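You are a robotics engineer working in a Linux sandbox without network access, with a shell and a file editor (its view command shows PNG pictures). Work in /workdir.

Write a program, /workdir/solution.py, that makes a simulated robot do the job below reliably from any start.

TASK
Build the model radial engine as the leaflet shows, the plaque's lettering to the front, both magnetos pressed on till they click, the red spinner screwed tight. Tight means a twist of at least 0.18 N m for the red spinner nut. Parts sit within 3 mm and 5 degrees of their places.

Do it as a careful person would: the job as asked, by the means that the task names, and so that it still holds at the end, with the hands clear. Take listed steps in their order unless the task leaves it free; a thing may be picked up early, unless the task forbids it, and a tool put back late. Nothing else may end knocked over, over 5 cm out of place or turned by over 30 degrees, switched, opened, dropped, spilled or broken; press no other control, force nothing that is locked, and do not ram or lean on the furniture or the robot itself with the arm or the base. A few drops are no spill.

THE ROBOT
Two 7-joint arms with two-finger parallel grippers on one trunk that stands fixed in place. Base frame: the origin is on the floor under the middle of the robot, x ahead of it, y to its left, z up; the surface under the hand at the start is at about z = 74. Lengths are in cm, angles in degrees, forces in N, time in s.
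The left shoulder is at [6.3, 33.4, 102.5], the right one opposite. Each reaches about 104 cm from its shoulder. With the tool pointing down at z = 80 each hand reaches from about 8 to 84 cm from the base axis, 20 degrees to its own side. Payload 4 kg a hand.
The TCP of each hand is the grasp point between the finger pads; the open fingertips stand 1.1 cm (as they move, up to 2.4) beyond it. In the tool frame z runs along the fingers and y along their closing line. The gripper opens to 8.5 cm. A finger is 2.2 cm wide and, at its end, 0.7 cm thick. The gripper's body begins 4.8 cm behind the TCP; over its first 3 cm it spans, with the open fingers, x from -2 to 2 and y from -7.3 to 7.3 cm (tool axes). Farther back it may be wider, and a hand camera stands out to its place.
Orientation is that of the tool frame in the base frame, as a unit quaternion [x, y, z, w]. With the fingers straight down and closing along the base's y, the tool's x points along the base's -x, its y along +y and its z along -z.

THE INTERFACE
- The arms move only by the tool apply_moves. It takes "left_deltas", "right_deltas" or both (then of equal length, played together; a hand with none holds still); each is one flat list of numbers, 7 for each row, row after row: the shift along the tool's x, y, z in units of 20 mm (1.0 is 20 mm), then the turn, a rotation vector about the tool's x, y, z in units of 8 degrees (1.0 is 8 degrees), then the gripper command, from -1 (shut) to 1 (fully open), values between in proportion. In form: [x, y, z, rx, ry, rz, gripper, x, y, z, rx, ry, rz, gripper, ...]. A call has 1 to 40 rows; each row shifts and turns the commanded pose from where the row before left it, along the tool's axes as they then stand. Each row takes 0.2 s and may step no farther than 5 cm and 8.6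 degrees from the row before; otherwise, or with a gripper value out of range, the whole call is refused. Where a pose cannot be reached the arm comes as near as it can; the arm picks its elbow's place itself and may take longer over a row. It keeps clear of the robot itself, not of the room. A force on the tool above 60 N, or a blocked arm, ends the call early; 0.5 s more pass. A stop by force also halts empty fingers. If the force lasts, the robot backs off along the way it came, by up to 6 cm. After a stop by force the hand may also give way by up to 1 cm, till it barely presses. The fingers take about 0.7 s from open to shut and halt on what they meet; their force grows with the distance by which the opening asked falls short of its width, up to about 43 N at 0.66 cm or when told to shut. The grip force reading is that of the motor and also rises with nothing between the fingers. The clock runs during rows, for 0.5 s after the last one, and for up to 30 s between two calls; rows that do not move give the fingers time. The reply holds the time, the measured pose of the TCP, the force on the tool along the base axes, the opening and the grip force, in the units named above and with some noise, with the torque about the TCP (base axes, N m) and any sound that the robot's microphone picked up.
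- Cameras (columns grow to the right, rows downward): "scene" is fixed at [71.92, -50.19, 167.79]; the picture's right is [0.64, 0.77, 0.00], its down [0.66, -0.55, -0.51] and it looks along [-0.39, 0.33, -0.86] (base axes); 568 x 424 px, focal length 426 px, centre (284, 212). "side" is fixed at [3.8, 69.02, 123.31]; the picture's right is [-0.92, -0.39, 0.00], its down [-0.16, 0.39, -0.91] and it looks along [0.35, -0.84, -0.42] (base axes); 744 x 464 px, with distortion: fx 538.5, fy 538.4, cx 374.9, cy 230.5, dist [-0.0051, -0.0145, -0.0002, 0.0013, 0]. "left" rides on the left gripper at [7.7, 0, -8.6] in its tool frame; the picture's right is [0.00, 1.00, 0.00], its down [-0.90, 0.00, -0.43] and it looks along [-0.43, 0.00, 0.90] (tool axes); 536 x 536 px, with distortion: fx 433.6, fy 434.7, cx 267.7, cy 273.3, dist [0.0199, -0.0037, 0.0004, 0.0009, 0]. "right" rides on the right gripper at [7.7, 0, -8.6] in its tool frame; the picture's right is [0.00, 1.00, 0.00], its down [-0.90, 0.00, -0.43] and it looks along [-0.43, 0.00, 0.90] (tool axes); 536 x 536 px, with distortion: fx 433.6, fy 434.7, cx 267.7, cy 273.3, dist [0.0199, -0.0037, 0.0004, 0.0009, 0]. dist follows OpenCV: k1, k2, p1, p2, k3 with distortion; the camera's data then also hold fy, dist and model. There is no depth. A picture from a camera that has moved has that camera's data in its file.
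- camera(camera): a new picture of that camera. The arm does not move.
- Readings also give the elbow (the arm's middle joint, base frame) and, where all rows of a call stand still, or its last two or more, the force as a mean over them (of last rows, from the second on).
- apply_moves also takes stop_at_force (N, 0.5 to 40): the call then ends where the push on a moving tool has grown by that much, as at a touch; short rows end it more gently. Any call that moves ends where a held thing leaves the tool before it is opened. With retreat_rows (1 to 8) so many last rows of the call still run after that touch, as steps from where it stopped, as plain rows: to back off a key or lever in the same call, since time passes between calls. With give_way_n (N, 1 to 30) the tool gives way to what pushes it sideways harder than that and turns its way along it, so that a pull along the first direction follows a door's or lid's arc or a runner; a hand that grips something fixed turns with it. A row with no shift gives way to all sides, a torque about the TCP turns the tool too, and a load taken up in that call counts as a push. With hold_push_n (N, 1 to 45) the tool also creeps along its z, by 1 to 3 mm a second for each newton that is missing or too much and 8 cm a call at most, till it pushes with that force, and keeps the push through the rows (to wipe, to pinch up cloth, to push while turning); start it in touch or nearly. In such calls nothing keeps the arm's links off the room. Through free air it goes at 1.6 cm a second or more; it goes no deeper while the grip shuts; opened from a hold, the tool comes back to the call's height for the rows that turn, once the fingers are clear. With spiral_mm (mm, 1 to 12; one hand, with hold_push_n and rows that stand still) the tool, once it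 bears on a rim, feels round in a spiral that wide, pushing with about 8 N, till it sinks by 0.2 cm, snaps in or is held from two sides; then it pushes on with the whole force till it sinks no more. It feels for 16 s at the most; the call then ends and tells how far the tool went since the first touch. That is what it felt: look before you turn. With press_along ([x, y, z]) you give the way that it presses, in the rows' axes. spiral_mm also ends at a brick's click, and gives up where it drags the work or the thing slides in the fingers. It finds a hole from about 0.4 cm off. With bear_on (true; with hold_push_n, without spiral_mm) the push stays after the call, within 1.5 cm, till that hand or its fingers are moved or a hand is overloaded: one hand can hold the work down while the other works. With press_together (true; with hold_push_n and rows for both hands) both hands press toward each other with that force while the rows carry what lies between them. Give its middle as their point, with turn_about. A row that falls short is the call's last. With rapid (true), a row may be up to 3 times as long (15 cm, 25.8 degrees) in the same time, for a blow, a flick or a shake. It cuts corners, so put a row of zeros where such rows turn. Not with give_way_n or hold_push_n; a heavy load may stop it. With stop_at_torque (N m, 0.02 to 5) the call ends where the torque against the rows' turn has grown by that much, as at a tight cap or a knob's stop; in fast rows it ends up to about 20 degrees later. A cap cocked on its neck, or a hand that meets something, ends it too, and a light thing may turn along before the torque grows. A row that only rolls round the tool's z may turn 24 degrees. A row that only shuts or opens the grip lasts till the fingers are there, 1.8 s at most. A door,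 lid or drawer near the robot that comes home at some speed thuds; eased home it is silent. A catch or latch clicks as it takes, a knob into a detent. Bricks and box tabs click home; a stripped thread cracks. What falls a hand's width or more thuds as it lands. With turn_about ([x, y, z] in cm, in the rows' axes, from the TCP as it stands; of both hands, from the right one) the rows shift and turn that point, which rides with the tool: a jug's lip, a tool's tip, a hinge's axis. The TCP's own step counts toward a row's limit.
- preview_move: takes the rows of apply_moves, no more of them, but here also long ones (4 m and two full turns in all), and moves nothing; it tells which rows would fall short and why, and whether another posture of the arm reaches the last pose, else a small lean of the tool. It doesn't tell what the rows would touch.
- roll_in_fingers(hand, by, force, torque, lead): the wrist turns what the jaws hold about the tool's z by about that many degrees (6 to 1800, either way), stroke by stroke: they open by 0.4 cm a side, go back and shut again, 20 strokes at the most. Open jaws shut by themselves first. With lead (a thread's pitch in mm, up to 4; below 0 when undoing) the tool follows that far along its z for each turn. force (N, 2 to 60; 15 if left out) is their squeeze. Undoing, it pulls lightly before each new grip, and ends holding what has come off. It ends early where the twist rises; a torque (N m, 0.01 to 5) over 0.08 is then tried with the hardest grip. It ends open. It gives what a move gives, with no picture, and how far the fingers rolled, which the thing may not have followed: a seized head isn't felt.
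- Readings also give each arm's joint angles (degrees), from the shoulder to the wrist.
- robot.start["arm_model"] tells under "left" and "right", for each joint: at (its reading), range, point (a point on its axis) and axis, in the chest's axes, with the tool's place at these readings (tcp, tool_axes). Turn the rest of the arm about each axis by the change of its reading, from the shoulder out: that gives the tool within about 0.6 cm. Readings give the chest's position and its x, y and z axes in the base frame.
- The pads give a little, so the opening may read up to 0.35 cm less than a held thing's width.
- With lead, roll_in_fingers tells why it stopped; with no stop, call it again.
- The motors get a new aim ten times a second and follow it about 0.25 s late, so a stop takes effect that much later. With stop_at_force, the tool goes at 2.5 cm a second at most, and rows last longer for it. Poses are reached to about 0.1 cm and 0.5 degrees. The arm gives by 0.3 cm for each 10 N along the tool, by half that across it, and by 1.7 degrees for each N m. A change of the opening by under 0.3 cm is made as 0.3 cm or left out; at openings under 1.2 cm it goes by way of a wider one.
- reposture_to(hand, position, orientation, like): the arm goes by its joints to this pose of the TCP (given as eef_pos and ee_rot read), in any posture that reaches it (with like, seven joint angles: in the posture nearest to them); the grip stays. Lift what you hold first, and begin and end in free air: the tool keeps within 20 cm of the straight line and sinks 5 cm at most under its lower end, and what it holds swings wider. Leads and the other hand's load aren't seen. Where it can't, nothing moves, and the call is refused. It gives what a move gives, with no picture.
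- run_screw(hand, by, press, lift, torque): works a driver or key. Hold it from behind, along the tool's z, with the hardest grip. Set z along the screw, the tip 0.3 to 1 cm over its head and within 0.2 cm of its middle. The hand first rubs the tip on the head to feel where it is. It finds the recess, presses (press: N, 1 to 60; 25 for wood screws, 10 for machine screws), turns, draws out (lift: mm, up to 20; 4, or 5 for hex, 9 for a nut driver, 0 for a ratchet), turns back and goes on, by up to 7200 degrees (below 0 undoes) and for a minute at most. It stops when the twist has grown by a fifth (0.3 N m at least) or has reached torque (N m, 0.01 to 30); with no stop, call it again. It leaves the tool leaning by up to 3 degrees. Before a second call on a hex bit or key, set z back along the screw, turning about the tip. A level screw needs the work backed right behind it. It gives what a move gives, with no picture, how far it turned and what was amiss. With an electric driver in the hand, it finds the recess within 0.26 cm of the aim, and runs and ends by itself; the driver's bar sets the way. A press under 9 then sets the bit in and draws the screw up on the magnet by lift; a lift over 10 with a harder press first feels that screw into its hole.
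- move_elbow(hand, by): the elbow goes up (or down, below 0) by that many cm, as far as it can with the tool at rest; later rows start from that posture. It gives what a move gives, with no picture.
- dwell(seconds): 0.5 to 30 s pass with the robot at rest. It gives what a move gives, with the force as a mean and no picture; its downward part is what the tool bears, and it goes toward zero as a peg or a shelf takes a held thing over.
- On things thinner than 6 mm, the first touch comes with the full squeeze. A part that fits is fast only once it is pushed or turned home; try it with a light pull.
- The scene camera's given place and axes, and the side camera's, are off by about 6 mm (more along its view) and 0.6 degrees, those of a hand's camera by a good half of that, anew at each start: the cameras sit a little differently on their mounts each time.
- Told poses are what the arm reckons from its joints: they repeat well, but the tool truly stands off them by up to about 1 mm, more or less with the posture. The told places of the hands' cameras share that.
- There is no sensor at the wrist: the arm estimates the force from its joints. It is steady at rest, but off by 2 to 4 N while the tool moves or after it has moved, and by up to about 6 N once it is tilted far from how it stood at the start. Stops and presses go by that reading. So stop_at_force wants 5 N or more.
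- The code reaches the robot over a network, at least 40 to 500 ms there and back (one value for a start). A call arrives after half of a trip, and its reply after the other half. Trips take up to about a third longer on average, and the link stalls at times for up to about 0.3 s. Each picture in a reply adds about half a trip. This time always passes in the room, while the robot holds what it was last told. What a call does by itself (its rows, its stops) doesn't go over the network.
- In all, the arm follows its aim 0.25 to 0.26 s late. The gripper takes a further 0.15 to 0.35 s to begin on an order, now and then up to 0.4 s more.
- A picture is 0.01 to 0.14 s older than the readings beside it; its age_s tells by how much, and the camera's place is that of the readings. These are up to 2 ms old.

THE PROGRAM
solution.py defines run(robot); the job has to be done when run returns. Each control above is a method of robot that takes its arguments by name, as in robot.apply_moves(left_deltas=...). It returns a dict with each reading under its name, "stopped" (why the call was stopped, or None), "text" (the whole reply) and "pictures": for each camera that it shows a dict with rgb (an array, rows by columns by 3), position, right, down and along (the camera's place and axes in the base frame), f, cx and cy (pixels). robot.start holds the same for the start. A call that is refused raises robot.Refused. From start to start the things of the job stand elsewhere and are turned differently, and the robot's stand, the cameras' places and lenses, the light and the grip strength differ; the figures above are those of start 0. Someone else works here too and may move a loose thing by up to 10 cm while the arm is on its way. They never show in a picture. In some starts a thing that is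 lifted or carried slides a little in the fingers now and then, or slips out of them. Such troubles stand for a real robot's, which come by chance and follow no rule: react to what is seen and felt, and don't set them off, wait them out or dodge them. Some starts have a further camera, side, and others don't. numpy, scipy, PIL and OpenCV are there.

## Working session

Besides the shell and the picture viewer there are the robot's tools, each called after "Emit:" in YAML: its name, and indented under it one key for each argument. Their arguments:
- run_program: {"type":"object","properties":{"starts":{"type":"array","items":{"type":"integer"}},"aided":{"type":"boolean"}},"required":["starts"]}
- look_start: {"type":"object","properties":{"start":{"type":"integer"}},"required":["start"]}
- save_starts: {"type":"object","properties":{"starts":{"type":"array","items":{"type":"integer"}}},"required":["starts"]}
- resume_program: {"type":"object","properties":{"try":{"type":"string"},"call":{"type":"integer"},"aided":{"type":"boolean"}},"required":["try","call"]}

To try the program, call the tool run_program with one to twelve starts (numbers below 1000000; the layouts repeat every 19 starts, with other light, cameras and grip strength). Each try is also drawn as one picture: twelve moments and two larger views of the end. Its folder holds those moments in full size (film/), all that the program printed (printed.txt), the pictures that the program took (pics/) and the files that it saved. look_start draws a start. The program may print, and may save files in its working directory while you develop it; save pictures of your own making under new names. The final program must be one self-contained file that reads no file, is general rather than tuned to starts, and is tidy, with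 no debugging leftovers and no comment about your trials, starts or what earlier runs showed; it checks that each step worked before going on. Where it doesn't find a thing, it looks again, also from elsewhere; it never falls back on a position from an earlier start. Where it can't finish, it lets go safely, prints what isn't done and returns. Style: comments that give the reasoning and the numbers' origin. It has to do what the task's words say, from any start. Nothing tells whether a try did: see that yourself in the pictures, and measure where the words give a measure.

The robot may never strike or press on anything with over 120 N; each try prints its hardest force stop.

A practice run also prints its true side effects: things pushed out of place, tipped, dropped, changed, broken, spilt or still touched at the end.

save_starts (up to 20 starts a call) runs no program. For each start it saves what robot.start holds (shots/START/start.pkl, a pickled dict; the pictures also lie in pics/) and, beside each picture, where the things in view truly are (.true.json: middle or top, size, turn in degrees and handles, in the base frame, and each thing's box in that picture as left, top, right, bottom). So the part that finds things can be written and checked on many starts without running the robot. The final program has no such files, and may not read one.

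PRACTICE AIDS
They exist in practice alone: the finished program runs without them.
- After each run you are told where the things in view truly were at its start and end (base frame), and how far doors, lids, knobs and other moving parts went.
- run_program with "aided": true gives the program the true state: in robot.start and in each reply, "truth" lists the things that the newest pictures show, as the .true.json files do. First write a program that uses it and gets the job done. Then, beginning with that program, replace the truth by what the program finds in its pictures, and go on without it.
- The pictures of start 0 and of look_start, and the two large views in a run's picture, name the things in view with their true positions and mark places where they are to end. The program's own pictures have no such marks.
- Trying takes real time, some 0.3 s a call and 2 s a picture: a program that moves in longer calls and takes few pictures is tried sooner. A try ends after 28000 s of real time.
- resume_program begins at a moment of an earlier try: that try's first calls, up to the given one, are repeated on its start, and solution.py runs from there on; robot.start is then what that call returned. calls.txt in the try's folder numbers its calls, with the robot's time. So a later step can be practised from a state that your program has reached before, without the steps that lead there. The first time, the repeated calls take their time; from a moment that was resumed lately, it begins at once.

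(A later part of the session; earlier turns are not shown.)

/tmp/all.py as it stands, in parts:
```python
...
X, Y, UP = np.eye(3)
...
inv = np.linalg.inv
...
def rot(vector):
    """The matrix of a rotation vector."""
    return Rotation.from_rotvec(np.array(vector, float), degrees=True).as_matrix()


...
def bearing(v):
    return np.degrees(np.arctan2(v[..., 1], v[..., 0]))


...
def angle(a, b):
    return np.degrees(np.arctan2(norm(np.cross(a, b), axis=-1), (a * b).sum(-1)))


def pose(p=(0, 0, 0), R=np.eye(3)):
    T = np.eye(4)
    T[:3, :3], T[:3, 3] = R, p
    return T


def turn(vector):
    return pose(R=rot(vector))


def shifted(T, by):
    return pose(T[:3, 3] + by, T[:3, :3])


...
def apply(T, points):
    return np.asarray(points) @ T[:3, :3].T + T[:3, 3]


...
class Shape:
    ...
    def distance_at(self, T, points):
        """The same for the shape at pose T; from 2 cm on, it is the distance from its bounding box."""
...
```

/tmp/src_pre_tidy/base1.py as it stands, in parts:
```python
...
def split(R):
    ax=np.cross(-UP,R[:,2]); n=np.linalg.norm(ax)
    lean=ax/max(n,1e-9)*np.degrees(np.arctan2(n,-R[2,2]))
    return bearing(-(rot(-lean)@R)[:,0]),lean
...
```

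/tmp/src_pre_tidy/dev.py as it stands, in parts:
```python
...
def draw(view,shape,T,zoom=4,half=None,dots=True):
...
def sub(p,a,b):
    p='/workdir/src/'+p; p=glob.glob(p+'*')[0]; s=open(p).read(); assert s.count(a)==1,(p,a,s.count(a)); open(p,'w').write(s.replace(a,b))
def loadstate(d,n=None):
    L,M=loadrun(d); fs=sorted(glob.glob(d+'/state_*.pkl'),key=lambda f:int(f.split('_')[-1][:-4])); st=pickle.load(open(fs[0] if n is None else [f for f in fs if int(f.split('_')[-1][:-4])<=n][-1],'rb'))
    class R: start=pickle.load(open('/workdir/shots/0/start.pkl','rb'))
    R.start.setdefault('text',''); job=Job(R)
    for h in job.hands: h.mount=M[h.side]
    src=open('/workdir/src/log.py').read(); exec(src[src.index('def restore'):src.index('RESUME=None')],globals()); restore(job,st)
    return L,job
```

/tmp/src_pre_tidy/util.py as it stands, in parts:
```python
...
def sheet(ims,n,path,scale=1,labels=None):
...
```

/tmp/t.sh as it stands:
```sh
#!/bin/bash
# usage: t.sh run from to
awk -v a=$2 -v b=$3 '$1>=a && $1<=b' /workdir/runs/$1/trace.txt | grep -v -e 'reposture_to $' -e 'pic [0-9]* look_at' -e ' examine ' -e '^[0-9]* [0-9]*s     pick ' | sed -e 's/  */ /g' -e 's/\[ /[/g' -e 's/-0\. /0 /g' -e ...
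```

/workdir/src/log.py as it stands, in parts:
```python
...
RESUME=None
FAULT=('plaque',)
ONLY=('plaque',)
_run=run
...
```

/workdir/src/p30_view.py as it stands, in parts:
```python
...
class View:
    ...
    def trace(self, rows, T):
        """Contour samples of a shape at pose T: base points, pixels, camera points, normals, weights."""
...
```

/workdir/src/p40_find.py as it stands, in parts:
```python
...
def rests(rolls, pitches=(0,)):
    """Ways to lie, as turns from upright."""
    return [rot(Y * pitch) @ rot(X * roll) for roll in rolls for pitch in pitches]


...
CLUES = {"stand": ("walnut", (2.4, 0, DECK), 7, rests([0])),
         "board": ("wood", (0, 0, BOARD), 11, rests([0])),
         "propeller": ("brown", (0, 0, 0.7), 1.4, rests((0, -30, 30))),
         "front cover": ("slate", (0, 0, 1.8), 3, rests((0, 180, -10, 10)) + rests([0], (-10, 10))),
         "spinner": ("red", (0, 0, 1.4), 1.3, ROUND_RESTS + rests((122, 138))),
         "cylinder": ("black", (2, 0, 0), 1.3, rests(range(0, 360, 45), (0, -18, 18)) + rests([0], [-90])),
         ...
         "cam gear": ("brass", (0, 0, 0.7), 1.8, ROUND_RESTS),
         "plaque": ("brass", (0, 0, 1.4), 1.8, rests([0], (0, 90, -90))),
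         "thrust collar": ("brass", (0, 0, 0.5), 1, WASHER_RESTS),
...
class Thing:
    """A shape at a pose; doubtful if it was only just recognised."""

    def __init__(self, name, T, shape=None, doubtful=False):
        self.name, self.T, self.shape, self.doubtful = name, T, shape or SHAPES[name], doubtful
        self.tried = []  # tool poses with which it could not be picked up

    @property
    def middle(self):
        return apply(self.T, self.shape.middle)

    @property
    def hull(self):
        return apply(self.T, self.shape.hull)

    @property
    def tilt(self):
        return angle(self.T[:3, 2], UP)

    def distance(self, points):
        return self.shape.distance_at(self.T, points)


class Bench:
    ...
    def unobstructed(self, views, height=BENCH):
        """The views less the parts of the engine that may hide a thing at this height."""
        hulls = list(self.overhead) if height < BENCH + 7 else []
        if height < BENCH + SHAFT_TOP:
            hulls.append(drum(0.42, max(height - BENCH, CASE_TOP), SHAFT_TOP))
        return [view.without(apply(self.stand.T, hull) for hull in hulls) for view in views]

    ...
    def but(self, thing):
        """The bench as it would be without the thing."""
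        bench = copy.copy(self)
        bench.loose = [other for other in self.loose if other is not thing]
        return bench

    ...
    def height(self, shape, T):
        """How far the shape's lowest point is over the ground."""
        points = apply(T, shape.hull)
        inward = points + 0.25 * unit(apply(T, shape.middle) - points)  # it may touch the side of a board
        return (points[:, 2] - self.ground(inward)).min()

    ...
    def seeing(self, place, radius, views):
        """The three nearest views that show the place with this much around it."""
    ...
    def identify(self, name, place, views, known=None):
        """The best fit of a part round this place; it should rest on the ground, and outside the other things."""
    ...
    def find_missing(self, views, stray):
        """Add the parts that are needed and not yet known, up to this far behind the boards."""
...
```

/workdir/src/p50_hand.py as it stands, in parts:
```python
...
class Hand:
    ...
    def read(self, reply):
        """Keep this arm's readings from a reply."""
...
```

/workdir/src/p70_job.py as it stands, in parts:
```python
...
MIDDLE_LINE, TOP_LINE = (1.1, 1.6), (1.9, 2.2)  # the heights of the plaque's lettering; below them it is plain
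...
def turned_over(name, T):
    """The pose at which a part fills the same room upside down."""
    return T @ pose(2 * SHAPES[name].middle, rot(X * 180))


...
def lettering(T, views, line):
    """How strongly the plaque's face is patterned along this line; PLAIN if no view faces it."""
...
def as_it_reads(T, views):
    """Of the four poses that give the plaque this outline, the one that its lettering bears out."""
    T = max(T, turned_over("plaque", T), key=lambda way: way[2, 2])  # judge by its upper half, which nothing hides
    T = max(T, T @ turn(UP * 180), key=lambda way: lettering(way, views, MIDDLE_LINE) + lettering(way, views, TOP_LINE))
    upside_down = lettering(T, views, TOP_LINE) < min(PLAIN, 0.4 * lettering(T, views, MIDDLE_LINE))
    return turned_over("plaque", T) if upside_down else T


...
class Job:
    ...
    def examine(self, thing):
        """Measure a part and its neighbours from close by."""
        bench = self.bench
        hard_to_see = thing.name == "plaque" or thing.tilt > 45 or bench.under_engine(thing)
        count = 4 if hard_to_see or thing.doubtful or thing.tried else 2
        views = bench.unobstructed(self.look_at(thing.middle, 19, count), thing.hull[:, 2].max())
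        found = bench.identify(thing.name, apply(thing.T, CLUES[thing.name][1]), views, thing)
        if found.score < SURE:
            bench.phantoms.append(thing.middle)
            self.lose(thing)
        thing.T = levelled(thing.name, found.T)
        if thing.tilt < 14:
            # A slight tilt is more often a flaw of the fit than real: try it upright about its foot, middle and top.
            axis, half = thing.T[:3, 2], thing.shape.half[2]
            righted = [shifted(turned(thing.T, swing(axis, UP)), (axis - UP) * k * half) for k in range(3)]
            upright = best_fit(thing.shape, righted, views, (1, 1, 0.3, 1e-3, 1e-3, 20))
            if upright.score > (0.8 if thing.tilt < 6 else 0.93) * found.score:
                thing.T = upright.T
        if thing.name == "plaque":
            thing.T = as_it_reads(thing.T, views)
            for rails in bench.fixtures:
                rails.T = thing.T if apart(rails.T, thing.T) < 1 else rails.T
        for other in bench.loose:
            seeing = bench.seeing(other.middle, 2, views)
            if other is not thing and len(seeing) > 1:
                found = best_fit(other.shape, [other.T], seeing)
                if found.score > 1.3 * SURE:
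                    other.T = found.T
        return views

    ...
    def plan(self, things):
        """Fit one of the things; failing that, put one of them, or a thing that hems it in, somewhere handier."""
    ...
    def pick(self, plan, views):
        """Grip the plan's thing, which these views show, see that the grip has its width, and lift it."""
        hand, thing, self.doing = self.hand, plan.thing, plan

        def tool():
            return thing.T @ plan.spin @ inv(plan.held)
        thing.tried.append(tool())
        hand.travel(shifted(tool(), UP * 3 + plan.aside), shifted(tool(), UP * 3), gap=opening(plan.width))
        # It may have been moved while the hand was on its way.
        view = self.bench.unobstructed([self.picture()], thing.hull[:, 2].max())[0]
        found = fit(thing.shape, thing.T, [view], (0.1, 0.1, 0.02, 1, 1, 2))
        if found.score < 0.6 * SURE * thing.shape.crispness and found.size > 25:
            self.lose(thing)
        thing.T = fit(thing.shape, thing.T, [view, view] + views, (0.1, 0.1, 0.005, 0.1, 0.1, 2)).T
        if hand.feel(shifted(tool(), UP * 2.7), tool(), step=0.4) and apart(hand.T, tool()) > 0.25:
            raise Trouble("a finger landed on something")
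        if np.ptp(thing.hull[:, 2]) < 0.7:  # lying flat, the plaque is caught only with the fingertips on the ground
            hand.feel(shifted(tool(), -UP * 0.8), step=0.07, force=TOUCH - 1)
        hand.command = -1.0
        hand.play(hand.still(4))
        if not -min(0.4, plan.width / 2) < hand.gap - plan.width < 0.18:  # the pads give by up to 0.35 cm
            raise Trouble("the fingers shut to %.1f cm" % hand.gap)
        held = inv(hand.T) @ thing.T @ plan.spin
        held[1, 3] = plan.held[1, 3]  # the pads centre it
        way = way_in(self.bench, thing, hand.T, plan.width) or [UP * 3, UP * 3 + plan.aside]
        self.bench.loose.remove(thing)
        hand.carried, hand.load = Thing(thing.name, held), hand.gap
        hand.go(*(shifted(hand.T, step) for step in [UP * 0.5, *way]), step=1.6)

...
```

```bash
cd /workdir; cat > /tmp/ed.py <<'E'
exec(open('/tmp/e.py').read())
sub('p40','rests([0], (0, 90, -90))),','rests([0], (0, 90, -90, 45)) + rests([90], (0, 60))),')
E
python3 /tmp/ed.py; cat > /tmp/a5.py <<'E'
exec(open('/workdir/src/dev.py').read())
L,job=loadstate('/workdir/runs/026_start1914',400); b=job.bench
b.loose=[t for t in b.loose if t.name!='plaque']
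views=[l['view'] for l in L if 94<=l['n']<=101]
t0=time.time(); b.find_missing(views,6); print(time.time()-t0)
th=[t for t in b.loose if t.name=='plaque']; print([(t.middle,t.tilt) for t in th]); t=th[0]
v2=[l['view'] for l in L if 102<=l['n']<=111]
f=b.identify('plaque',t.middle,v2,t); print(f.score); t.T=f.T
sheet([cv2.resize(draw(v,t.shape,t.T,400),(400,400)) for v in views+v2],4,'/workdir/v/a.png')
for W in (t.T,t.T@turn(UP*180)): print([lettering(w,v2,l) for w in (W,turned_over('plaque',W)) for l in (MIDDLE_LINE,TOP_LINE)])
t.T=as_it_reads(t.T,v2); print(t.tilt)
for i in range(5):
    t0=time.time(); p=job.plan([t]); 
    if not p: print('none'); break
    a=p.thing.T@p.spin@inv(p.held); c=p.goal@inv(p.held)
    print(p.thing.name,p.cost,p.width,p.held[:3,3],angle(a[:3,2],-UP),angle(c[:3,2],-UP),p.goal[:3,3],p.goal[2,:3],p.seat is not None,time.time()-t0)
    if p.seat is not None: break
    p.thing.T=p.goal
E
OMP_NUM_THREADS=1 python3 /tmp/a5.py; grep -e PRINT -e ' plan ' -e 'feel pick' runs/026_start1904/trace.txt | cut -c1-150
```

```text
1.5714309215545654
[(array([62.012, 26.538, 76.81 ]), np.float64(19.152756063008745))]
0.17333612053398895
[np.float32(0.0926434), np.float32(0.105371475), np.float32(0.0926434), np.float32(0.05837082)]
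[0.025, 0.025, 0.025, 0.025]
19.12367707871483
plaque 2.8853786056294397 0.3 [0.618 0.    3.833] 35.42492832867983 18.000245170927215 [70.984  1.16  75.915] [-0. -0.  1.] True 0.7415239810943604
67 143s  plan plaque [62.61  9.53 76.24] tilt 1 left c1.3 w5.6 lean -1>0 held [ 0.   -0.    2.88]  seat [10.08  0.  ]
77 195s  plan plaque [62.63  9.57 76.2 ] tilt 0 left c1.4 w5.6 lean 5>5 held [-0.18  0.    2.87]  seat [10.08  0.  ]
83 217s     feel pick False left [ 0.03  0.01 -0.04] F [0.9 1.2 1. ] gap 6.45
87 224s PRINT plaque: INJECTED release
102 258s  plan plaque [56.99  1.68 74.99] tilt 85 right c3.5 w5.6 lean -1>-1 held [-1.69  0.    2.16]  RELAY plaque [65.   -3.5  74.27] tilt 85
112 288s  plan plaque [57.02  1.63 75.  ] tilt 89 right c3.9 w5.6 lean 5>5 held [0.63 0.   2.12]  RELAY plaque [65.   -3.5  74.16] tilt 89
118 310s     feel pick False left [-0.01  0.09  0.03] F [ 0.7 -0.4  1.4] gap 6.45
119 313s     feel pick True left [-0.04  0.02  0.51] F [ 2.  -1.6  1.9] gap 6.39
128 336s  plan plaque [64.99 -3.42 74.19] tilt 90 right c3.1 w5.6 lean 0>0 held [1.7  0.   1.86]  RELAY plaque [65.   -3.5  74.16] tilt 90
137 360s  plan plaque [65.11 -3.33 74.1 ] tilt 87 right c3.9 w5.6 lean 3>3 held [0.99 0.   2.16]  RELAY plaque [65.   -3.5  74.25] tilt 87
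142 381s     feel pick False left [ 0.05 -0.03 -0.  ] F [ 1.7 -1.2  0.4] gap 6.39
143 382s     feel pick True left [ 0.03 -0.06  0.68] F [ 1.3 -1.4  0.5] gap 6.39
144 385s PRINT plaque: the fingers shut to 0.0 cm
150 407s  plan plaque [65.11 -3.35 74.1 ] tilt 87 right c4.6 w5.6 lean 3>3 held [0.99 0.   2.16]  RELAY plaque [65.   -3.5  74.25] tilt 87
159 427s  plan plaque [65.18 -4.6  74.13] tilt 89 right c4.2 w5.6 lean 0>0 held [-1.7  -0.    1.98]  RELAY plaque [65.   -3.5  74.19] tilt 89
165 449s     feel pick False left [ 0.01  0.05 -0.04] F [ 1.3 -0.8  1. ] gap 6.45
166 451s     feel pick True left [0.01 0.02 0.5 ] F [0.5 0.5 3.1] gap 6.45
175 475s  plan plaque [65.   -3.5  74.17] tilt 89 right c3.1 w5.6 lean 0>0 held [-1.7  -0.    1.86]  RELAY plaque [65.   -3.5  74.17] tilt 89
184 499s  plan plaque [65.02 -3.44 74.07] tilt 87 right c3.5 w5.6 lean -2>-2 held [1.7  0.   1.98]  RELAY plaque [65.   -3.5  74.23] tilt 87
189 519s     feel pick False left [ 0.07 -0.02 -0.03] F [ 0.7 -0.2 -1.7] gap 6.39
190 522s     feel pick True left [ 0.04 -0.01  0.59] F [-0.3 -1.  -1. ] gap 6.39
199 547s  plan plaque [64.97 -3.49 74.17] tilt 87 right c3.4 w5.6 lean 3>3 held [1.69 0.   2.16]  RELAY plaque [65.   -3.5  74.23] tilt 87
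208 572s  plan plaque [65.98 -5.1  74.12] tilt 89 right c3.4 w5.6 lean -1>-1 held [1.7  0.   1.98]  RELAY plaque [65.   -3.5  74.23] tilt 89
214 594s     feel pick False left [ 0.03 -0.01  0.  ] F [0.  0.7 1.7] gap 6.39
215 596s     feel pick True left [0.03 0.01 0.59] F [-1.5 -0.9  3.2] gap 6.39
216 599s PRINT plaque: the fingers shut to 0.0 cm
222 619s  plan plaque [65.98 -5.1  74.12] tilt 89 right c4.2 w5.6 lean -1>-1 held [1.7  0.   1.98]  RELAY plaque [65.   -3.5  74.23] tilt 89
231 640s  plan plaque [65.1  -3.54 74.07] tilt 87 left c4.1 w5.6 lean -27>-27 held [-0.41 -0.    2.79]  RELAY plaque [65.   -3.5  74.23] tilt 87
231 640s  plan plaque [65.1  -3.54 74.07] tilt 87 left c4.1 w5.6 lean -27>-27 held [-0.41 -0.    2.79]  RELAY plaque [65.   -3.5  74.23] tilt 87
241 672s  plan plaque [65.05 -3.63 74.29] tilt 86 left c5.2 w5.6 lean -32>53 held [-0.68 -0.    2.98]  RELAY plaque [65.   -3.5  75.35] tilt 0
246 695s     feel pick False left [ 0.01  0.05 -0.09] F [1.3 2.4 1.3] gap 6.39
247 698s     feel pick True left [0.   0.01 0.56] F [1.3 2.3 3.5] gap 6.39
256 725s  plan plaque [64.99 -3.45 75.43] tilt 0 right c0.8 w5.6 lean -5>-5 held [ 0.18 -0.    2.87]  seat [10.08  0.  ]
266 750s  plan plaque [64.96 -3.47 75.29] tilt 0 right c0.8 w5.6 lean -5>-5 held [ 0.18 -0.    2.87]  seat [10.08  0.  ]
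272 769s     feel pick False left [-0.06 -0.    0.02] F [-0.6 -0.8  1.6] gap 6.45
315 857s PRINT The engine is built.
```

View /workdir/v/a.png

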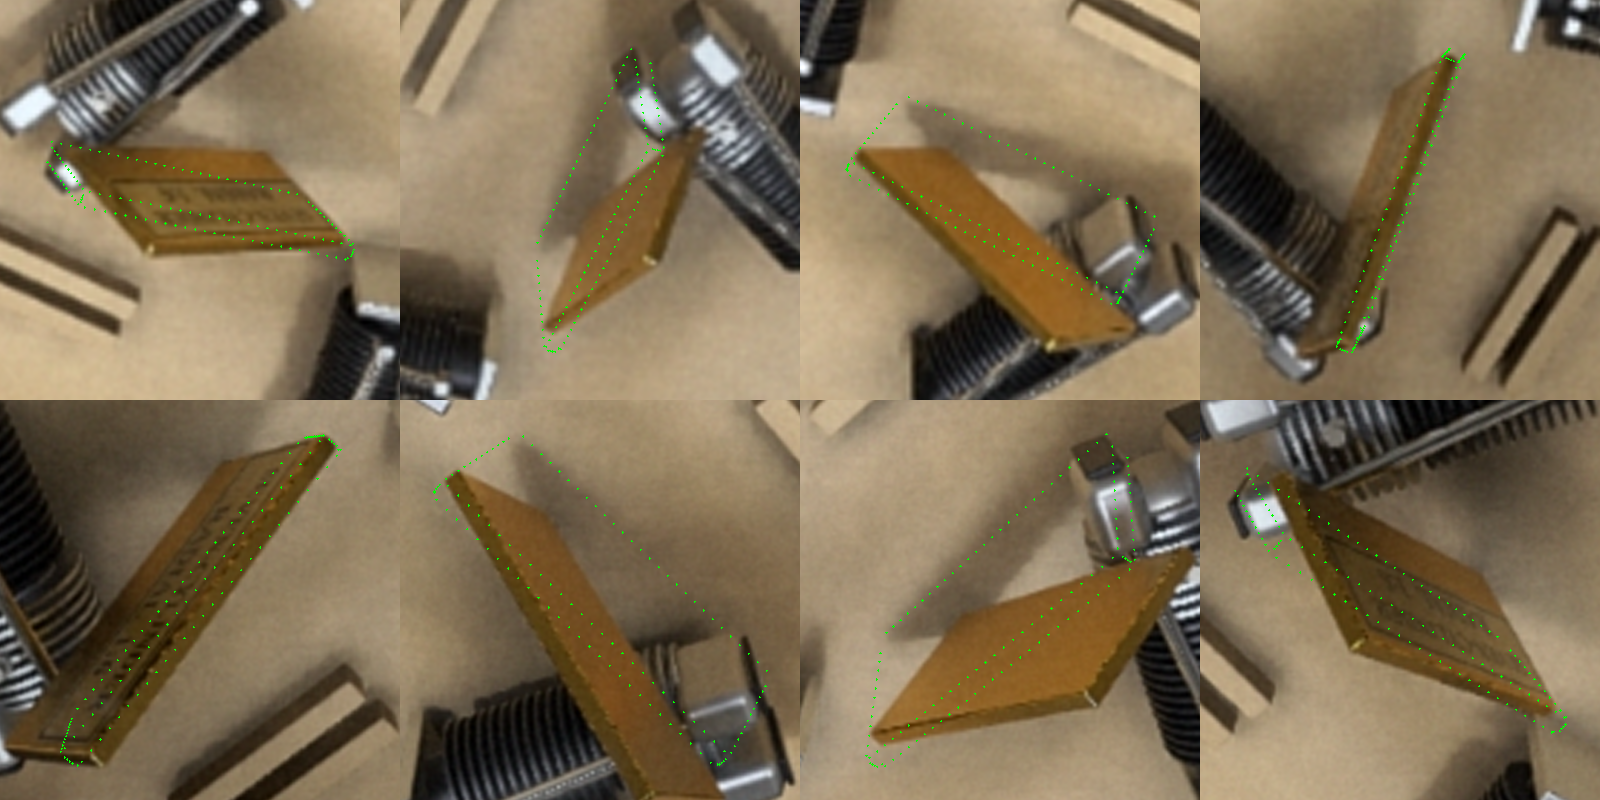

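```bash
cd /workdir; cat > /tmp/ed.py <<'E'
exec(open('/tmp/e.py').read())
sub('p40','rests([0], (0, 90, -90, 45)) + rests([90], (0, 60))),','rests((0, 30, 90), (0, 55)) + rests([0], (90, -90))),')
E
python3 /tmp/ed.py; OMP_NUM_THREADS=1 python3 /tmp/a5.py; cat > /tmp/a6.py <<'E'
exec(open('/workdir/src/dev.py').read())
for run,n in (('026_start1904',128),('025_start1918',173)):
  L,job=loadstate('/workdir/runs/'+run,n); b=job.bench
  t=[t for t in b.loose if t.name=='plaque'][0]; m=t.middle
  for h in (0,-0.1,0.08):
    out=[]
    for yaw in range(0,360,45):
        T=pose(m,rot(UP*yaw)@rot(Y*90))@pose(-t.shape.middle); t.T=shifted(T,UP*(h-b.height(t.shape,T)))
        p=job.plan([t]); out.append('none' if not p else '%s%d/%.1f'%('S' if p.seat is not None else '',angle(p.goal[:3,2],UP),p.cost))
    print(run,h,out)
E
time OMP_NUM_THREADS=1 python3 /tmp/a6.py
```

```text
1.6162500381469727
[(array([61.504, 26.422, 77.71 ]), np.float64(43.04112266047053))]
0.6921652828191218
[np.float32(0.061887205), np.float32(0.08103803), np.float32(0.0618872), np.float32(0.050861817)]
[np.float32(0.009713623), np.float32(0.008216082), np.float32(0.009713624), np.float32(0.01066062)]
42.3274371731975
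plaque 2.3849295507489763 0.3 [-0.813 -0.     3.458] 18.397946308243288 24.000245170926537 [70.984  1.16  75.915] [-0. -0.  1.] True 0.44634318351745605
026_start1904 0 ['89/3.1', '89/3.1', '0/5.1', '0/5.0', '89/3.1', '0/5.0', '0/5.0', '89/3.1']
026_start1904 -0.1 ['89/3.4', '89/3.4', '89/3.5', '89/3.5', '89/3.4', '89/3.4', '89/3.4', '89/3.5']
026_start1904 0.08 ['89/3.1', '89/3.1', '0/5.1', '0/5.0', '89/3.1', '0/5.0', '0/5.0', '89/3.1']
025_start1918 0 ['0/5.5', '0/5.2', '0/5.5', '89/3.4', '0/6.8', '0/5.4', '0/5.2', '0/5.3']
025_start1918 -0.1 ['0/5.5', '0/5.2', '0/5.5', '89/3.8', '0/6.8', '0/5.4', '0/5.2', '0/5.3']
025_start1918 0.08 ['0/5.5', '0/5.2', '0/5.5', '89/3.4', '0/6.7', '0/5.4', '0/5.2', '0/5.3']
real	0m14.397s
user	0m14.264s
sys	0m0.114s
```

```bash
cd /workdir; cat > /tmp/ed.py <<'E'
exec(open('/tmp/e.py').read())
sub('p70','''            thing.T = as_it_reads(thing.T, views)
''','''            thing.T = as_it_reads(thing.T, views)
            if thing.lies_flat:  # a fit that sinks it into the ground by a hair would leave nothing to grip
                thing.T = shifted(thing.T, -UP * min(0, bench.height(thing.shape, thing.T)))
''')
sub('p70','''        if np.ptp(thing.hull[:, 2]) < 0.7:  # lying flat, the plaque is caught only with the fingertips on the ground
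''','''        if thing.lies_flat:  # then it is caught only with the fingertips on the ground
''')
sub('p40','''    def distance(self, points):
        return self.shape.distance_at(self.T, points)
''','''    @property
    def lies_flat(self):
        """True only of a plaque that has fallen over: the thinnest other part is 0.8 cm high."""
        return np.ptp(self.hull[:, 2]) < 0.7

    def distance(self, points):
        return self.shape.distance_at(self.T, points)
''')
sub('log',"FAULT=('plaque',)","FAULT=('cam gear','magneto','nose case','propeller')")
sub('log',"ONLY=('plaque',)","ONLY=('cam gear','front cover','magneto','nose case','thrust collar','propeller')")
E
python3 /tmp/ed.py; grep -n '.\{121,\}' src/p*.py; cat > /tmp/a7.py <<'E'
exec(open('/workdir/src/dev.py').read())
# regression: plaque found by survey and read right with the wider set of ways
for d in sorted(glob.glob('/workdir/runs/02[0126]_*')):
    try: L,job=loadstate(d)
    except Exception as e: continue
    tr=open(d+'/trace.txt').read().split('\n')
    ns=sorted({int(l.split()[0]) for l in tr if 'lettering' in l})
    if not ns: continue
    n=ns[0]; b=job.bench
    th=[t for t in b.loose if t.name=='plaque'][0]
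    n0=min(int(f.split('_')[-1][:-4]) for f in glob.glob(d+'/state_*.pkl'))
    sv=b.seeing(th.middle,2.5,[l['view'] for l in [l for l in L if l['n']<=n0][-8:]])
    t0=time.time(); f0=b.but(th).identify('plaque',th.middle+[.3,-.2,-.4],sv); t0=time.time()-t0
    views=b.unobstructed([l['view'] for l in [l for l in L if l['n']<=n][-4:]],th.hull[:,2].max())
    f=b.identify('plaque',apply(th.T,CLUES['plaque'][1]),views,th); T=as_it_reads(f.T,views)
    print(d[14:],'%.2f %d %.1fs'%(f0.score,angle(f0.T[:3,2],UP),t0),'%.2f'%f.score,'tilt %d yaw %d'%(angle(T[:3,2],UP),bearing(T[:3,0])%360))
E
OMP_NUM_THREADS=1 python3 /tmp/a7.py | paste - - -;  ./build.sh src/log.py
```

```text
020_start67 0.67 0 1.0s 0.51 tilt 0 yaw 179	020_start73 0.68 0 0.9s 0.60 tilt 4 yaw 179	020_start85 0.66 1 0.9s 0.47 tilt 1 yaw 180
021_start102 0.65 1 0.9s 0.52 tilt 1 yaw 180	021_start68 0.72 0 0.9s 0.60 tilt 0 yaw 180	021_start69 0.74 0 0.9s 0.56 tilt 2 yaw 180
021_start70 0.67 0 0.8s 0.74 tilt 0 yaw 180	021_start75 0.66 0 0.9s 0.74 tilt 0 yaw 179	021_start93 0.72 0 0.9s 0.47 tilt 1 yaw 179
021_start98 0.68 0 0.9s 0.54 tilt 0 yaw 174	022_start57 0.69 0 0.9s 0.58 tilt 0 yaw 182	022_start58 0.71 1 0.9s 0.50 tilt 1 yaw 180
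022_start59 0.65 0 0.9s 0.58 tilt 0 yaw 177	022_start61 0.63 0 0.9s 0.60 tilt 1 yaw 180	022_start62 0.68 0 0.9s 0.57 tilt 0 yaw 179
022_start63 0.59 0 0.9s 0.45 tilt 0 yaw 180	026_start1903 0.68 0 0.9s 0.54 tilt 0 yaw 173	026_start1904 0.57 0 0.9s 0.58 tilt 1 yaw 180
026_start1907 0.67 1 0.9s 0.48 tilt 0 yaw 179	026_start1912 0.62 1 0.8s 0.51 tilt 1 yaw 180	026_start1914 0.73 1 0.9s 0.51 tilt 1 yaw 179
026_start1918 0.62 0 0.8s 0.72 tilt 0 yaw 179		
```

Emit:
run_program:
  starts: [1900,1908,1910,1913,1915,1917]
  aided: true

```text
start 1900: the program ran to its end; ended at 1181 s after 477 calls; force stops 0; side effects: none; picture: runs/027_start1900/film.png
truly, at the start (base frame, cm): engine stand middle [37.4, -11.4, 83.9], turned 109.0 degrees; engine cylinder middle [29.0, 15.2, 76.3], turned -19.0 degrees; engine cylinder middle [25.9, 8.6, 76.2], turned -30.0 degrees; engine cylinder middle [26.8, 2.5, 76.2], turned -4.0 degrees; engine cylinder middle [38.0, 21.7, 76.3], turned 2.0 degrees; engine cylinder middle [44.3, 10.3, 76.3], turned -81.0 degrees; engine cylinder middle [40.8, 28.8, 75.3], turned 4.0 degrees; engine cylinder middle [38.8, 11.4, 76.3], turned 64.0 degrees; brass plaque middle [47.5, 9.0, 76.2], turned -88.0 degrees; cam gear middle [45.0, -36.8, 75.6], turned 177.0 degrees; front cover middle [44.5, -28.8, 76.3], turned -94.0 degrees; nose case middle [43.4, -45.0, 76.0], turned -94.0 degrees; thrust collar middle [37.2, -39.1, 75.4], turned -121.0 degrees; wooden propeller middle [52.0, -36.8, 75.6], turned -94.0 degrees; hub plate middle [34.7, -45.2, 75.3], turned -174.0 degrees; magneto middle [36.2, -26.6, 76.0], turned 73.0 degrees
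truly, at the end (base frame, cm): engine stand middle [37.4, -11.4, 83.9], turned 108.0 degrees; engine cylinder middle [29.0, 15.2, 76.3], turned -19.0 degrees; engine cylinder middle [25.9, 8.6, 76.2], turned -30.0 degrees; engine cylinder middle [26.8, 2.5, 76.2], turned -4.0 degrees; engine cylinder middle [38.0, 21.7, 76.3], turned 2.0 degrees; engine cylinder middle [44.3, 10.3, 76.3], turned -81.0 degrees; engine cylinder middle [40.8, 28.8, 75.3], turned 4.0 degrees; engine cylinder middle [38.8, 11.4, 76.3], turned 64.0 degrees; brass plaque middle [47.5, 9.0, 76.2], turned -88.0 degrees; cam gear middle [35.1, -12.2, 85.3], turned -117.0 degrees; front cover middle [35.1, -12.2, 86.0], turned -71.0 degrees; nose case middle [35.1, -12.2, 88.5], turned 4.0 degrees; thrust collar middle [35.1, -12.1, 90.1], turned -77.0 degrees; wooden propeller middle [35.1, -12.1, 91.3], turned 109.0 degrees; hub plate middle [34.7, -45.2, 75.3], turned -174.0 degrees; magneto middle [34.3, -9.8, 87.6], turned 179.0 degrees
82 cam gear: INJECTED release
223 magneto: INJECTED release
332 nose case: INJECTED release
435 propeller: INJECTED release
476 The engine is built.

start 1908: the program ran to its end; ended at 963 s after 365 calls; force stops 0; side effects: none; picture: runs/027_start1908/film.png
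truly, at the start (base frame, cm): engine stand middle [35.3, -4.0, 83.9], turned 92.0 degrees; engine cylinder middle [35.4, 30.2, 76.2], turned -102.0 degrees; engine cylinder middle [26.5, 21.2, 76.3], turned -115.0 degrees; engine cylinder middle [29.3, 6.4, 76.3], turned -15.0 degrees; engine cylinder middle [44.5, 22.5, 76.3], turned -147.0 degrees; engine cylinder middle [50.3, 9.7, 76.3], turned 126.0 degrees; engine cylinder middle [44.2, 31.3, 76.3], turned -173.0 degrees; engine cylinder middle [37.2, 20.6, 76.3], turned 65.0 degrees; brass plaque middle [46.1, 14.0, 76.2], turned -91.0 degrees; cam gear middle [42.6, -30.4, 75.6], turned 163.0 degrees; front cover middle [43.3, -21.6, 76.3], turned 127.0 degrees; nose case middle [43.3, -40.8, 76.0], turned -90.0 degrees; thrust collar middle [28.7, -26.4, 75.4], turned -71.0 degrees; wooden propeller middle [57.8, -38.1, 75.1], turned -138.0 degrees; hub plate middle [25.1, -41.3, 75.3], turned 26.0 degrees; magneto middle [35.6, -23.5, 76.0], turned -90.0 degrees
truly, at the end (base frame, cm): engine stand middle [35.3, -4.0, 83.9], turned 92.0 degrees; engine cylinder middle [35.4, 30.2, 76.2], turned -102.0 degrees; engine cylinder middle [26.5, 21.2, 76.3], turned -115.0 degrees; engine cylinder middle [29.3, 6.4, 76.3], turned -15.0 degrees; engine cylinder middle [44.5, 22.5, 76.3], turned -147.0 degrees; engine cylinder middle [50.3, 9.7, 76.3], turned 126.0 degrees; engine cylinder middle [44.2, 31.3, 76.3], turned -173.0 degrees; engine cylinder middle [37.2, 20.6, 76.3], turned 65.0 degrees; brass plaque middle [46.1, 14.0, 76.2], turned -91.0 degrees; cam gear middle [32.9, -4.2, 85.3], turned -4.0 degrees; front cover middle [32.9, -4.1, 86.0], turned -88.0 degrees; nose case middle [32.9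, -4.1, 88.5], turned -1.0 degrees; thrust collar middle [32.9, -4.1, 90.1], turned -37.0 degrees; wooden propeller middle [32.8, -4.1, 91.3], turned -87.0 degrees; hub plate middle [25.1, -41.3, 75.3], turned 26.0 degrees; magneto middle [32.8, -1.6, 87.6], turned -18.0 degrees
83 cam gear: INJECTED release
163 magneto: INJECTED release
245 nose case: INJECTED release
324 propeller: INJECTED release
364 The engine is built.

start 1910: the program ran to its end; ended at 1708 s after 714 calls; force stops 0; side effects: none; picture: runs/027_start1910/film.png
truly, at the start (base frame, cm): engine stand middle [48.1, 8.0, 83.9], turned -112.0 degrees; engine cylinder middle [47.1, 21.4, 76.3], turned -7.0 degrees; engine cylinder middle [63.2, 27.7, 75.3], turned -85.0 degrees; engine cylinder middle [34.7, 49.9, 75.3], turned 174.0 degrees; engine cylinder middle [42.0, 31.2, 76.3], turned 125.0 degrees; engine cylinder middle [33.2, 22.8, 76.3], turned -174.0 degrees; engine cylinder middle [33.1, 32.9, 76.3], turned -111.0 degrees; engine cylinder middle [52.0, 42.4, 76.3], turned 95.0 degrees; brass plaque middle [52.6, 29.5, 76.2], turned -90.0 degrees; cam gear middle [48.3, -18.5, 75.6], turned -90.0 degrees; front cover middle [48.3, -9.5, 76.3], turned -90.0 degrees; nose case middle [50.2, -25.0, 76.0], turned -118.0 degrees; thrust collar middle [51.2, -30.9, 75.0], turned 179.0 degrees; wooden propeller middle [56.3, -17.0, 75.6], turned -90.0 degrees; hub plate middle [31.0, -28.8, 75.3], turned -106.0 degrees; magneto middle [40.6, -8.5, 76.0], turned -90.0 degrees
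truly, at the end (base frame, cm): engine stand middle [48.1, 8.0, 83.9], turned -112.0 degrees; engine cylinder middle [47.1, 21.4, 76.3], turned -7.0 degrees; engine cylinder middle [63.2, 27.7, 75.3], turned -85.0 degrees; engine cylinder middle [34.7, 49.9, 75.3], turned 174.0 degrees; engine cylinder middle [42.0, 31.2, 76.3], turned 125.0 degrees; engine cylinder middle [33.2, 22.8, 76.3], turned -174.0 degrees; engine cylinder middle [33.1, 32.9, 76.3], turned -111.0 degrees; engine cylinder middle [52.0, 42.4, 76.3], turned 95.0 degrees; brass plaque middle [52.6, 29.5, 76.2], turned -90.0 degrees; cam gear middle [50.3, 7.1, 85.3], turned -122.0 degrees; front cover middle [50.3, 7.1, 86.0], turned 68.0 degrees; nose case middle [50.3, 7.1, 88.5], turned -94.0 degrees; thrust collar middle [50.3, 7.1, 90.1], turned -163.0 degrees; wooden propeller middle [50.3, 7.1, 91.3], turned -111.0 degrees; hub plate middle [31.0, -28.8, 75.3], turned -106.0 degrees; magneto middle [51.2, 9.5, 87.6], turned 71.0 degrees
83 cam gear: INJECTED release
167 magneto: INJECTED release
345 magneto: it does not go in
421 nose case: INJECTED release
472 thrust collar: stopped in row 14 (right hand): the arm was blocked (upper arm on something outside); the commanded pose is now the measured one
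499 thrust collar: it has swung in the fingers
619 thrust collar: it does not go in
674 propeller: INJECTED release
713 The engine is built.

start 1913: the program ran to its end; ended at 950 s after 382 calls; force stops 0; side effects: none; picture: runs/027_start1913/film.png
truly, at the start (base frame, cm): engine stand middle [46.8, -11.6, 83.9], turned 86.0 degrees; engine cylinder middle [30.3, 24.8, 76.2], turned -24.0 degrees; engine cylinder middle [36.3, 17.5, 76.3], turned -88.0 degrees; engine cylinder middle [40.8, -2.2, 75.3], turned -15.0 degrees; engine cylinder middle [44.0, 15.8, 76.3], turned -51.0 degrees; engine cylinder middle [54.2, 1.4, 76.3], turned 173.0 degrees; engine cylinder middle [30.6, 7.9, 76.3], turned -120.0 degrees; engine cylinder middle [31.6, 18.0, 76.3], turned 90.0 degrees; brass plaque middle [52.6, 9.5, 76.2], turned -90.0 degrees; cam gear middle [48.1, -37.0, 75.6], turned 39.0 degrees; front cover middle [48.3, -29.5, 76.3], turned -90.0 degrees; nose case middle [50.7, -46.8, 76.0], turned 161.0 degrees; thrust collar middle [39.6, -49.7, 75.4], turned -102.0 degrees; wooden propeller middle [58.6, -43.1, 75.6], turned -75.0 degrees; hub plate middle [40.0, -23.3, 75.0], turned -113.0 degrees; magneto middle [40.6, -28.5, 76.0], turned -90.0 degrees
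truly, at the end (base frame, cm): engine stand middle [46.8, -11.6, 83.9], turned 86.0 degrees; engine cylinder middle [30.3, 24.8, 76.2], turned -24.0 degrees; engine cylinder middle [36.3, 17.5, 76.3], turned -88.0 degrees; engine cylinder middle [40.8, -2.2, 75.3], turned -15.0 degrees; engine cylinder middle [44.0, 15.8, 76.3], turned -51.0 degrees; engine cylinder middle [54.2, 1.4, 76.3], turned 173.0 degrees; engine cylinder middle [30.6, 7.9, 76.3], turned -120.0 degrees; engine cylinder middle [31.6, 18.0, 76.3], turned 90.0 degrees; brass plaque middle [52.6, 9.5, 76.2], turned -90.0 degrees; cam gear middle [44.4, -11.5, 85.3], turned 85.0 degrees; front cover middle [44.4, -11.5, 86.0], turned 86.0 degrees; nose case middle [44.4, -11.5, 88.5], turned -133.0 degrees; thrust collar middle [44.4, -11.4, 90.1], turned -45.0 degrees; wooden propeller middle [44.4, -11.4, 91.3], turned 85.0 degrees; hub plate middle [40.0, -23.2, 75.0], turned -113.0 degrees; magneto middle [44.2, -14.0, 87.6], turned 88.0 degrees
86 cam gear: INJECTED release
178 magneto: INJECTED release
260 nose case: INJECTED release
338 propeller: INJECTED release
381 The engine is built.

start 1915: the program ran to its end; ended at 946 s after 371 calls; force stops 0; side effects: none; picture: runs/027_start1915/film.png
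truly, at the start (base frame, cm): engine stand middle [49.3, 3.8, 83.9], turned 42.0 degrees; engine cylinder middle [36.9, 35.0, 76.3], turned -114.0 degrees; engine cylinder middle [29.4, 36.0, 76.1], turned 180.0 degrees; engine cylinder middle [28.8, 12.7, 75.6], turned 150.0 degrees; engine cylinder middle [44.4, 38.4, 76.3], turned 118.0 degrees; engine cylinder middle [30.3, 24.9, 76.3], turned -150.0 degrees; engine cylinder middle [46.5, 20.0, 76.3], turned -60.0 degrees; engine cylinder middle [51.9, 32.9, 76.3], turned -15.0 degrees; brass plaque middle [52.6, 24.5, 76.2], turned -90.0 degrees; cam gear middle [48.3, -23.5, 75.6], turned -90.0 degrees; front cover middle [48.3, -14.5, 76.3], turned -90.0 degrees; nose case middle [48.3, -30.8, 76.0], turned -90.0 degrees; thrust collar middle [40.2, -35.6, 75.0], turned 145.0 degrees; wooden propeller middle [56.3, -22.0, 75.6], turned -90.0 degrees; hub plate middle [30.2, -33.1, 75.3], turned -17.0 degrees; magneto middle [40.6, -13.5, 76.0], turned -90.0 degrees
truly, at the end (base frame, cm): engine stand middle [49.3, 3.8, 83.9], turned 42.0 degrees; engine cylinder middle [36.9, 35.0, 76.3], turned -114.0 degrees; engine cylinder middle [29.4, 36.0, 76.1], turned 180.0 degrees; engine cylinder middle [28.8, 12.7, 75.6], turned 150.0 degrees; engine cylinder middle [44.4, 38.4, 76.3], turned 118.0 degrees; engine cylinder middle [30.3, 24.9, 76.3], turned -150.0 degrees; engine cylinder middle [46.5, 20.0, 76.3], turned -60.0 degrees; engine cylinder middle [51.9, 32.9, 76.3], turned -15.0 degrees; brass plaque middle [52.6, 24.5, 76.2], turned -90.0 degrees; cam gear middle [47.7, 5.6, 85.3], turned 22.0 degrees; front cover middle [47.7, 5.6, 86.0], turned -138.0 degrees; nose case middle [47.7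, 5.6, 88.5], turned -75.0 degrees; wooden propeller middle [47.7, 5.6, 91.3], turned -138.0 degrees; hub plate middle [30.2, -33.1, 75.3], turned -17.0 degrees; magneto middle [49.6, 7.3, 87.6], turned -79.0 degrees; magneto middle [45.8, 3.9, 87.6], turned -149.0 degrees
82 cam gear: INJECTED release
171 magneto: INJECTED release
254 nose case: INJECTED release
332 propeller: INJECTED release
370 The engine is built.

start 1917: the program ran to its end; ended at 1095 s after 409 calls; force stops 0; side effects: none; picture: runs/027_start1917/film.png
truly, at the start (base frame, cm): engine stand middle [50.3, -0.3, 83.9], turned -167.0 degrees; engine cylinder middle [36.5, 33.6, 76.3], turned 20.0 degrees; engine cylinder middle [39.1, 26.5, 76.3], turned -144.0 degrees; engine cylinder middle [39.1, 16.6, 76.3], turned -1.0 degrees; engine cylinder middle [47.8, 33.3, 76.3], turned 143.0 degrees; engine cylinder middle [36.7, 9.0, 75.3], turned -173.0 degrees; engine cylinder middle [46.7, 19.2, 76.3], turned -115.0 degrees; engine cylinder middle [55.8, 29.4, 76.3], turned -34.0 degrees; brass plaque middle [56.7, 20.3, 76.2], turned -91.0 degrees; cam gear middle [53.0, -28.1, 75.6], turned -84.0 degrees; front cover middle [52.2, -19.1, 76.3], turned -84.0 degrees; nose case middle [53.7, -35.3, 76.0], turned -84.0 degrees; thrust collar middle [46.5, -13.4, 75.0], turned -77.0 degrees; wooden propeller middle [60.8, -25.8, 75.6], turned -84.0 degrees; hub plate middle [34.6, -28.4, 75.3], turned 74.0 degrees; magneto middle [45.2, -19.2, 76.0], turned -64.0 degrees
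truly, at the end (base frame, cm): engine stand middle [50.3, -0.3, 83.9], turned -167.0 degrees; engine cylinder middle [36.5, 33.6, 76.3], turned 20.0 degrees; engine cylinder middle [39.1, 26.5, 76.3], turned -144.0 degrees; engine cylinder middle [39.1, 16.6, 76.3], turned -1.0 degrees; engine cylinder middle [47.8, 33.3, 76.3], turned 143.0 degrees; engine cylinder middle [36.7, 9.0, 75.3], turned -173.0 degrees; engine cylinder middle [46.7, 19.2, 76.3], turned -115.0 degrees; engine cylinder middle [55.8, 29.4, 76.3], turned -34.0 degrees; brass plaque middle [56.7, 20.3, 76.2], turned -91.0 degrees; cam gear middle [50.8, -2.7, 85.3], turned 150.0 degrees; front cover middle [50.8, -2.7, 86.0], turned 13.0 degrees; nose case middle [50.8, -2.7, 88.5], turned -58.0 degrees; thrust collar middle [50.8, -2.7, 90.1], turned 154.0 degrees; wooden propeller middle [50.8, -2.7, 91.3], turned -167.0 degrees; hub plate middle [34.6, -28.4, 75.3], turned 74.0 degrees; magneto middle [53.3, -2.1, 87.6], turned -76.0 degrees
84 cam gear: INJECTED release
128 front cover: it is no longer where it was
180 magneto: INJECTED release
284 nose case: INJECTED release
368 propeller: INJECTED release
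407 The engine is built.
```

```bash
cd /workdir; /tmp/t.sh 027_start1910 455 512 190; sed -n '466,476p' runs/027_start1910/calls.txt | cut -c1-260
```

```text
455 feel lower False left [0.03 -0.04 0.05] F [0.5 -0.4 -0.6] gap 3.03
456 feel lower False left [-0.01 0.03 -0.05] F [0.3 -0.2 -0.9] gap 3.03
457 feel came_to_rest False left [-0.04 0.03 -0.02] F [-1.5 -1.4 0.1] gap 3.03
458 < stopped in row 9 (right hand): force
458 feel came_to_rest True left [-0.06 0.02 0.68] F [-3. -2.3 0.2] gap 3.03
461 pic 108 check_seated
461 check_seated 0.47/87 [-0.02 0.02 0 -0.06 0 0 ]
461 STEP thrust collar real 1696 wait 1383
461 plan thrust collar [51.08 -30.99 75.03] tilt 94 right c5.0 w2.0 lean 58>-35 held [-0.38 0 2.87] seat [0. 0.]
471 identify 0.37/346 [0.06 -0.01 -0.05] tilt 90 h -0.02
471 plan thrust collar [51.15 -31. 74.98] tilt 89 right c6.7 w2.0 lean 23>-65 held [1.2 0 2.53] seat [0. 0.]
472 < the right upper arm leant on something, up to 62 N | hardest press of base, trunk or arm so far: 59 N | stops so far: 1 | stopped in row 14 (right hand): the arm was blocked (upper arm
472 PRINT thrust collar: stopped in row 14 (right hand): the arm was blocked (upper arm on something outside); the commanded pose is now the measured one
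473 < hardest press of base, trunk or arm so far: 59 N | stops so far: 1
474 < hardest press of base, trunk or arm so far: 59 N | stops so far: 1
474 feel recover False left [0. 0 0.] F [0.6 0.8 -2. ] gap 8.51
475 < hardest press of base, trunk or arm so far: 59 N | stops so far: 1
476 < reposture_to hardest press of base, trunk or arm so far: 59 N | stops so far: 1
477 pic 113 overview
477 fitted 0.48/581 [0.08 -0.02 0 0 0. 0.12]
477 STEP thrust collar real 1743 wait 1426
477 plan thrust collar [51.15 -31. 74.98] tilt 89 right c7.5 w2.0 lean 23>-65 held [1.2 0 2.53] seat [0. 0.]
478 < hardest press of base, trunk or arm so far: 59 N | stops so far: 1
479 < hardest press of base, trunk or arm so far: 59 N | stops so far: 1
481 < hardest press of base, trunk or arm so far: 59 N | stops so far: 1
483 < hardest press of base, trunk or arm so far: 59 N | stops so far: 1
485 < hardest press of base, trunk or arm so far: 59 N | stops so far: 1
486 identify 0.36/347 [-0.05 0.06 -0.01] tilt 88 h -0.04
486 plan thrust collar [51.1 -30.94 74.97] tilt 88 right c7.3 w2.0 lean 22>-65 held [1.2 0 2.53] seat [0. 0.]
487 < hardest press of base, trunk or arm so far: 59 N | stops so far: 1
488 < hardest press of base, trunk or arm so far: 59 N | stops so far: 1
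489 < hardest press of base, trunk or arm so far: 59 N | stops so far: 1
490 pic 118 pick
491 < hardest press of base, trunk or arm so far: 59 N | stops so far: 1
491 feel pick False left [-0.01 -0.01 -0.07] F [1. 0.1 -1.4] gap 2.77
492 < hardest press of base, trunk or arm so far: 59 N | stops so far: 1
493 < hardest press of base, trunk or arm so far: 59 N | stops so far: 1
494 < hardest press of base, trunk or arm so far: 59 N | stops so far: 1
495 < reposture_to hardest press of base, trunk or arm so far: 59 N | stops so far: 1
496 pic 119 overview
496 best 0.24/67 [0.38 0 0.17 0 0.01 0 ]
496 best 0.19/66 [0.12 0 -0.29 0 13.82 0.01]
496 slid [0.02 0 0.01] [0 0 0.]
496 fitted 0.50/708 [-0.01 0.06 0 0 0. -0.01]
497 < hardest press of base, trunk or arm so far: 59 N | stops so far: 1
498 < hardest press of base, trunk or arm so far: 59 N | stops so far: 1
499 pic 120 insert
499 best 0.28/68 [0.37 0 0.17 0.01 0.01 -0.08]
499 best 0.37/66 [0.14 0 -0.3 -0.01 12.5 0.01]
499 slid [-0.13 0 -0.05] [0 -9.76 0.01]
499 fitted 0.44/919 [0. 0 -0.01 0 0. -0.02]
499 PRINT thrust collar: it has swung in the fingers
500 < hardest press of base, trunk or arm so far: 59 N | stops so far: 1
500 feel recover False left [0. -0.03 0.07] F [2.7 -0.3 -3.7] gap 1.96
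501 < hardest press of base, trunk or arm so far: 59 N | stops so far: 1
502 < reposture_to hardest press of base, trunk or arm so far: 59 N | stops so far: 1
503 < hardest press of base, trunk or arm so far: 59 N | stops so far: 1
504 < hardest press of base, trunk or arm so far: 59 N | stops so far: 1
505 pic 121 set_down
505 best 0.41/42 [0.31 0 0.21 0 0. -0.02]
505 best 0.41/66 [0.27 0 -0.29 0 21.88 0 ]
505 slid [-0.04 0 -0.02] [0 0 -0.]
506 < hardest press of base, trunk or arm so far: 59 N | stops so far: 1
506 feel set_down False left [-0.01 0.04 0.18] F [2. -0.6 1.4] gap 1.96
507 < hardest press of base, trunk or arm so far: 59 N | stops so far: 1
508 < hardest press of base, trunk or arm so far: 59 N | stops so far: 1
509 < hardest press of base, trunk or arm so far: 59 N | stops so far: 1
510 pic 122 overview
510 fitted 0.47/591 [0. -0.07 0 0. 0 0.02]
510 STEP thrust collar real 1878 wait 1558
510 plan thrust collar [51.07 -30.89 75.04] tilt 88 right c6.5 w2.0 lean 22>-65 held [1.2 0 2.53] seat [0. 0.]
511 < hardest press of base, trunk or arm so far: 59 N | stops so far: 1
512 < hardest press of base, trunk or arm so far: 59 N | stops so far: 1
466 1151.5 s apply_moves
467 1151.6 s camera
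468 1154.7 s apply_moves
469 1154.7 s camera
470 1157.8 s apply_moves
471 1157.9 s camera
472 1163.7 s apply_moves
473 1164.9 s apply_moves
474 1165.9 s apply_moves
475 1169.6 s apply_moves
476 1173.2 s reposture_to
```

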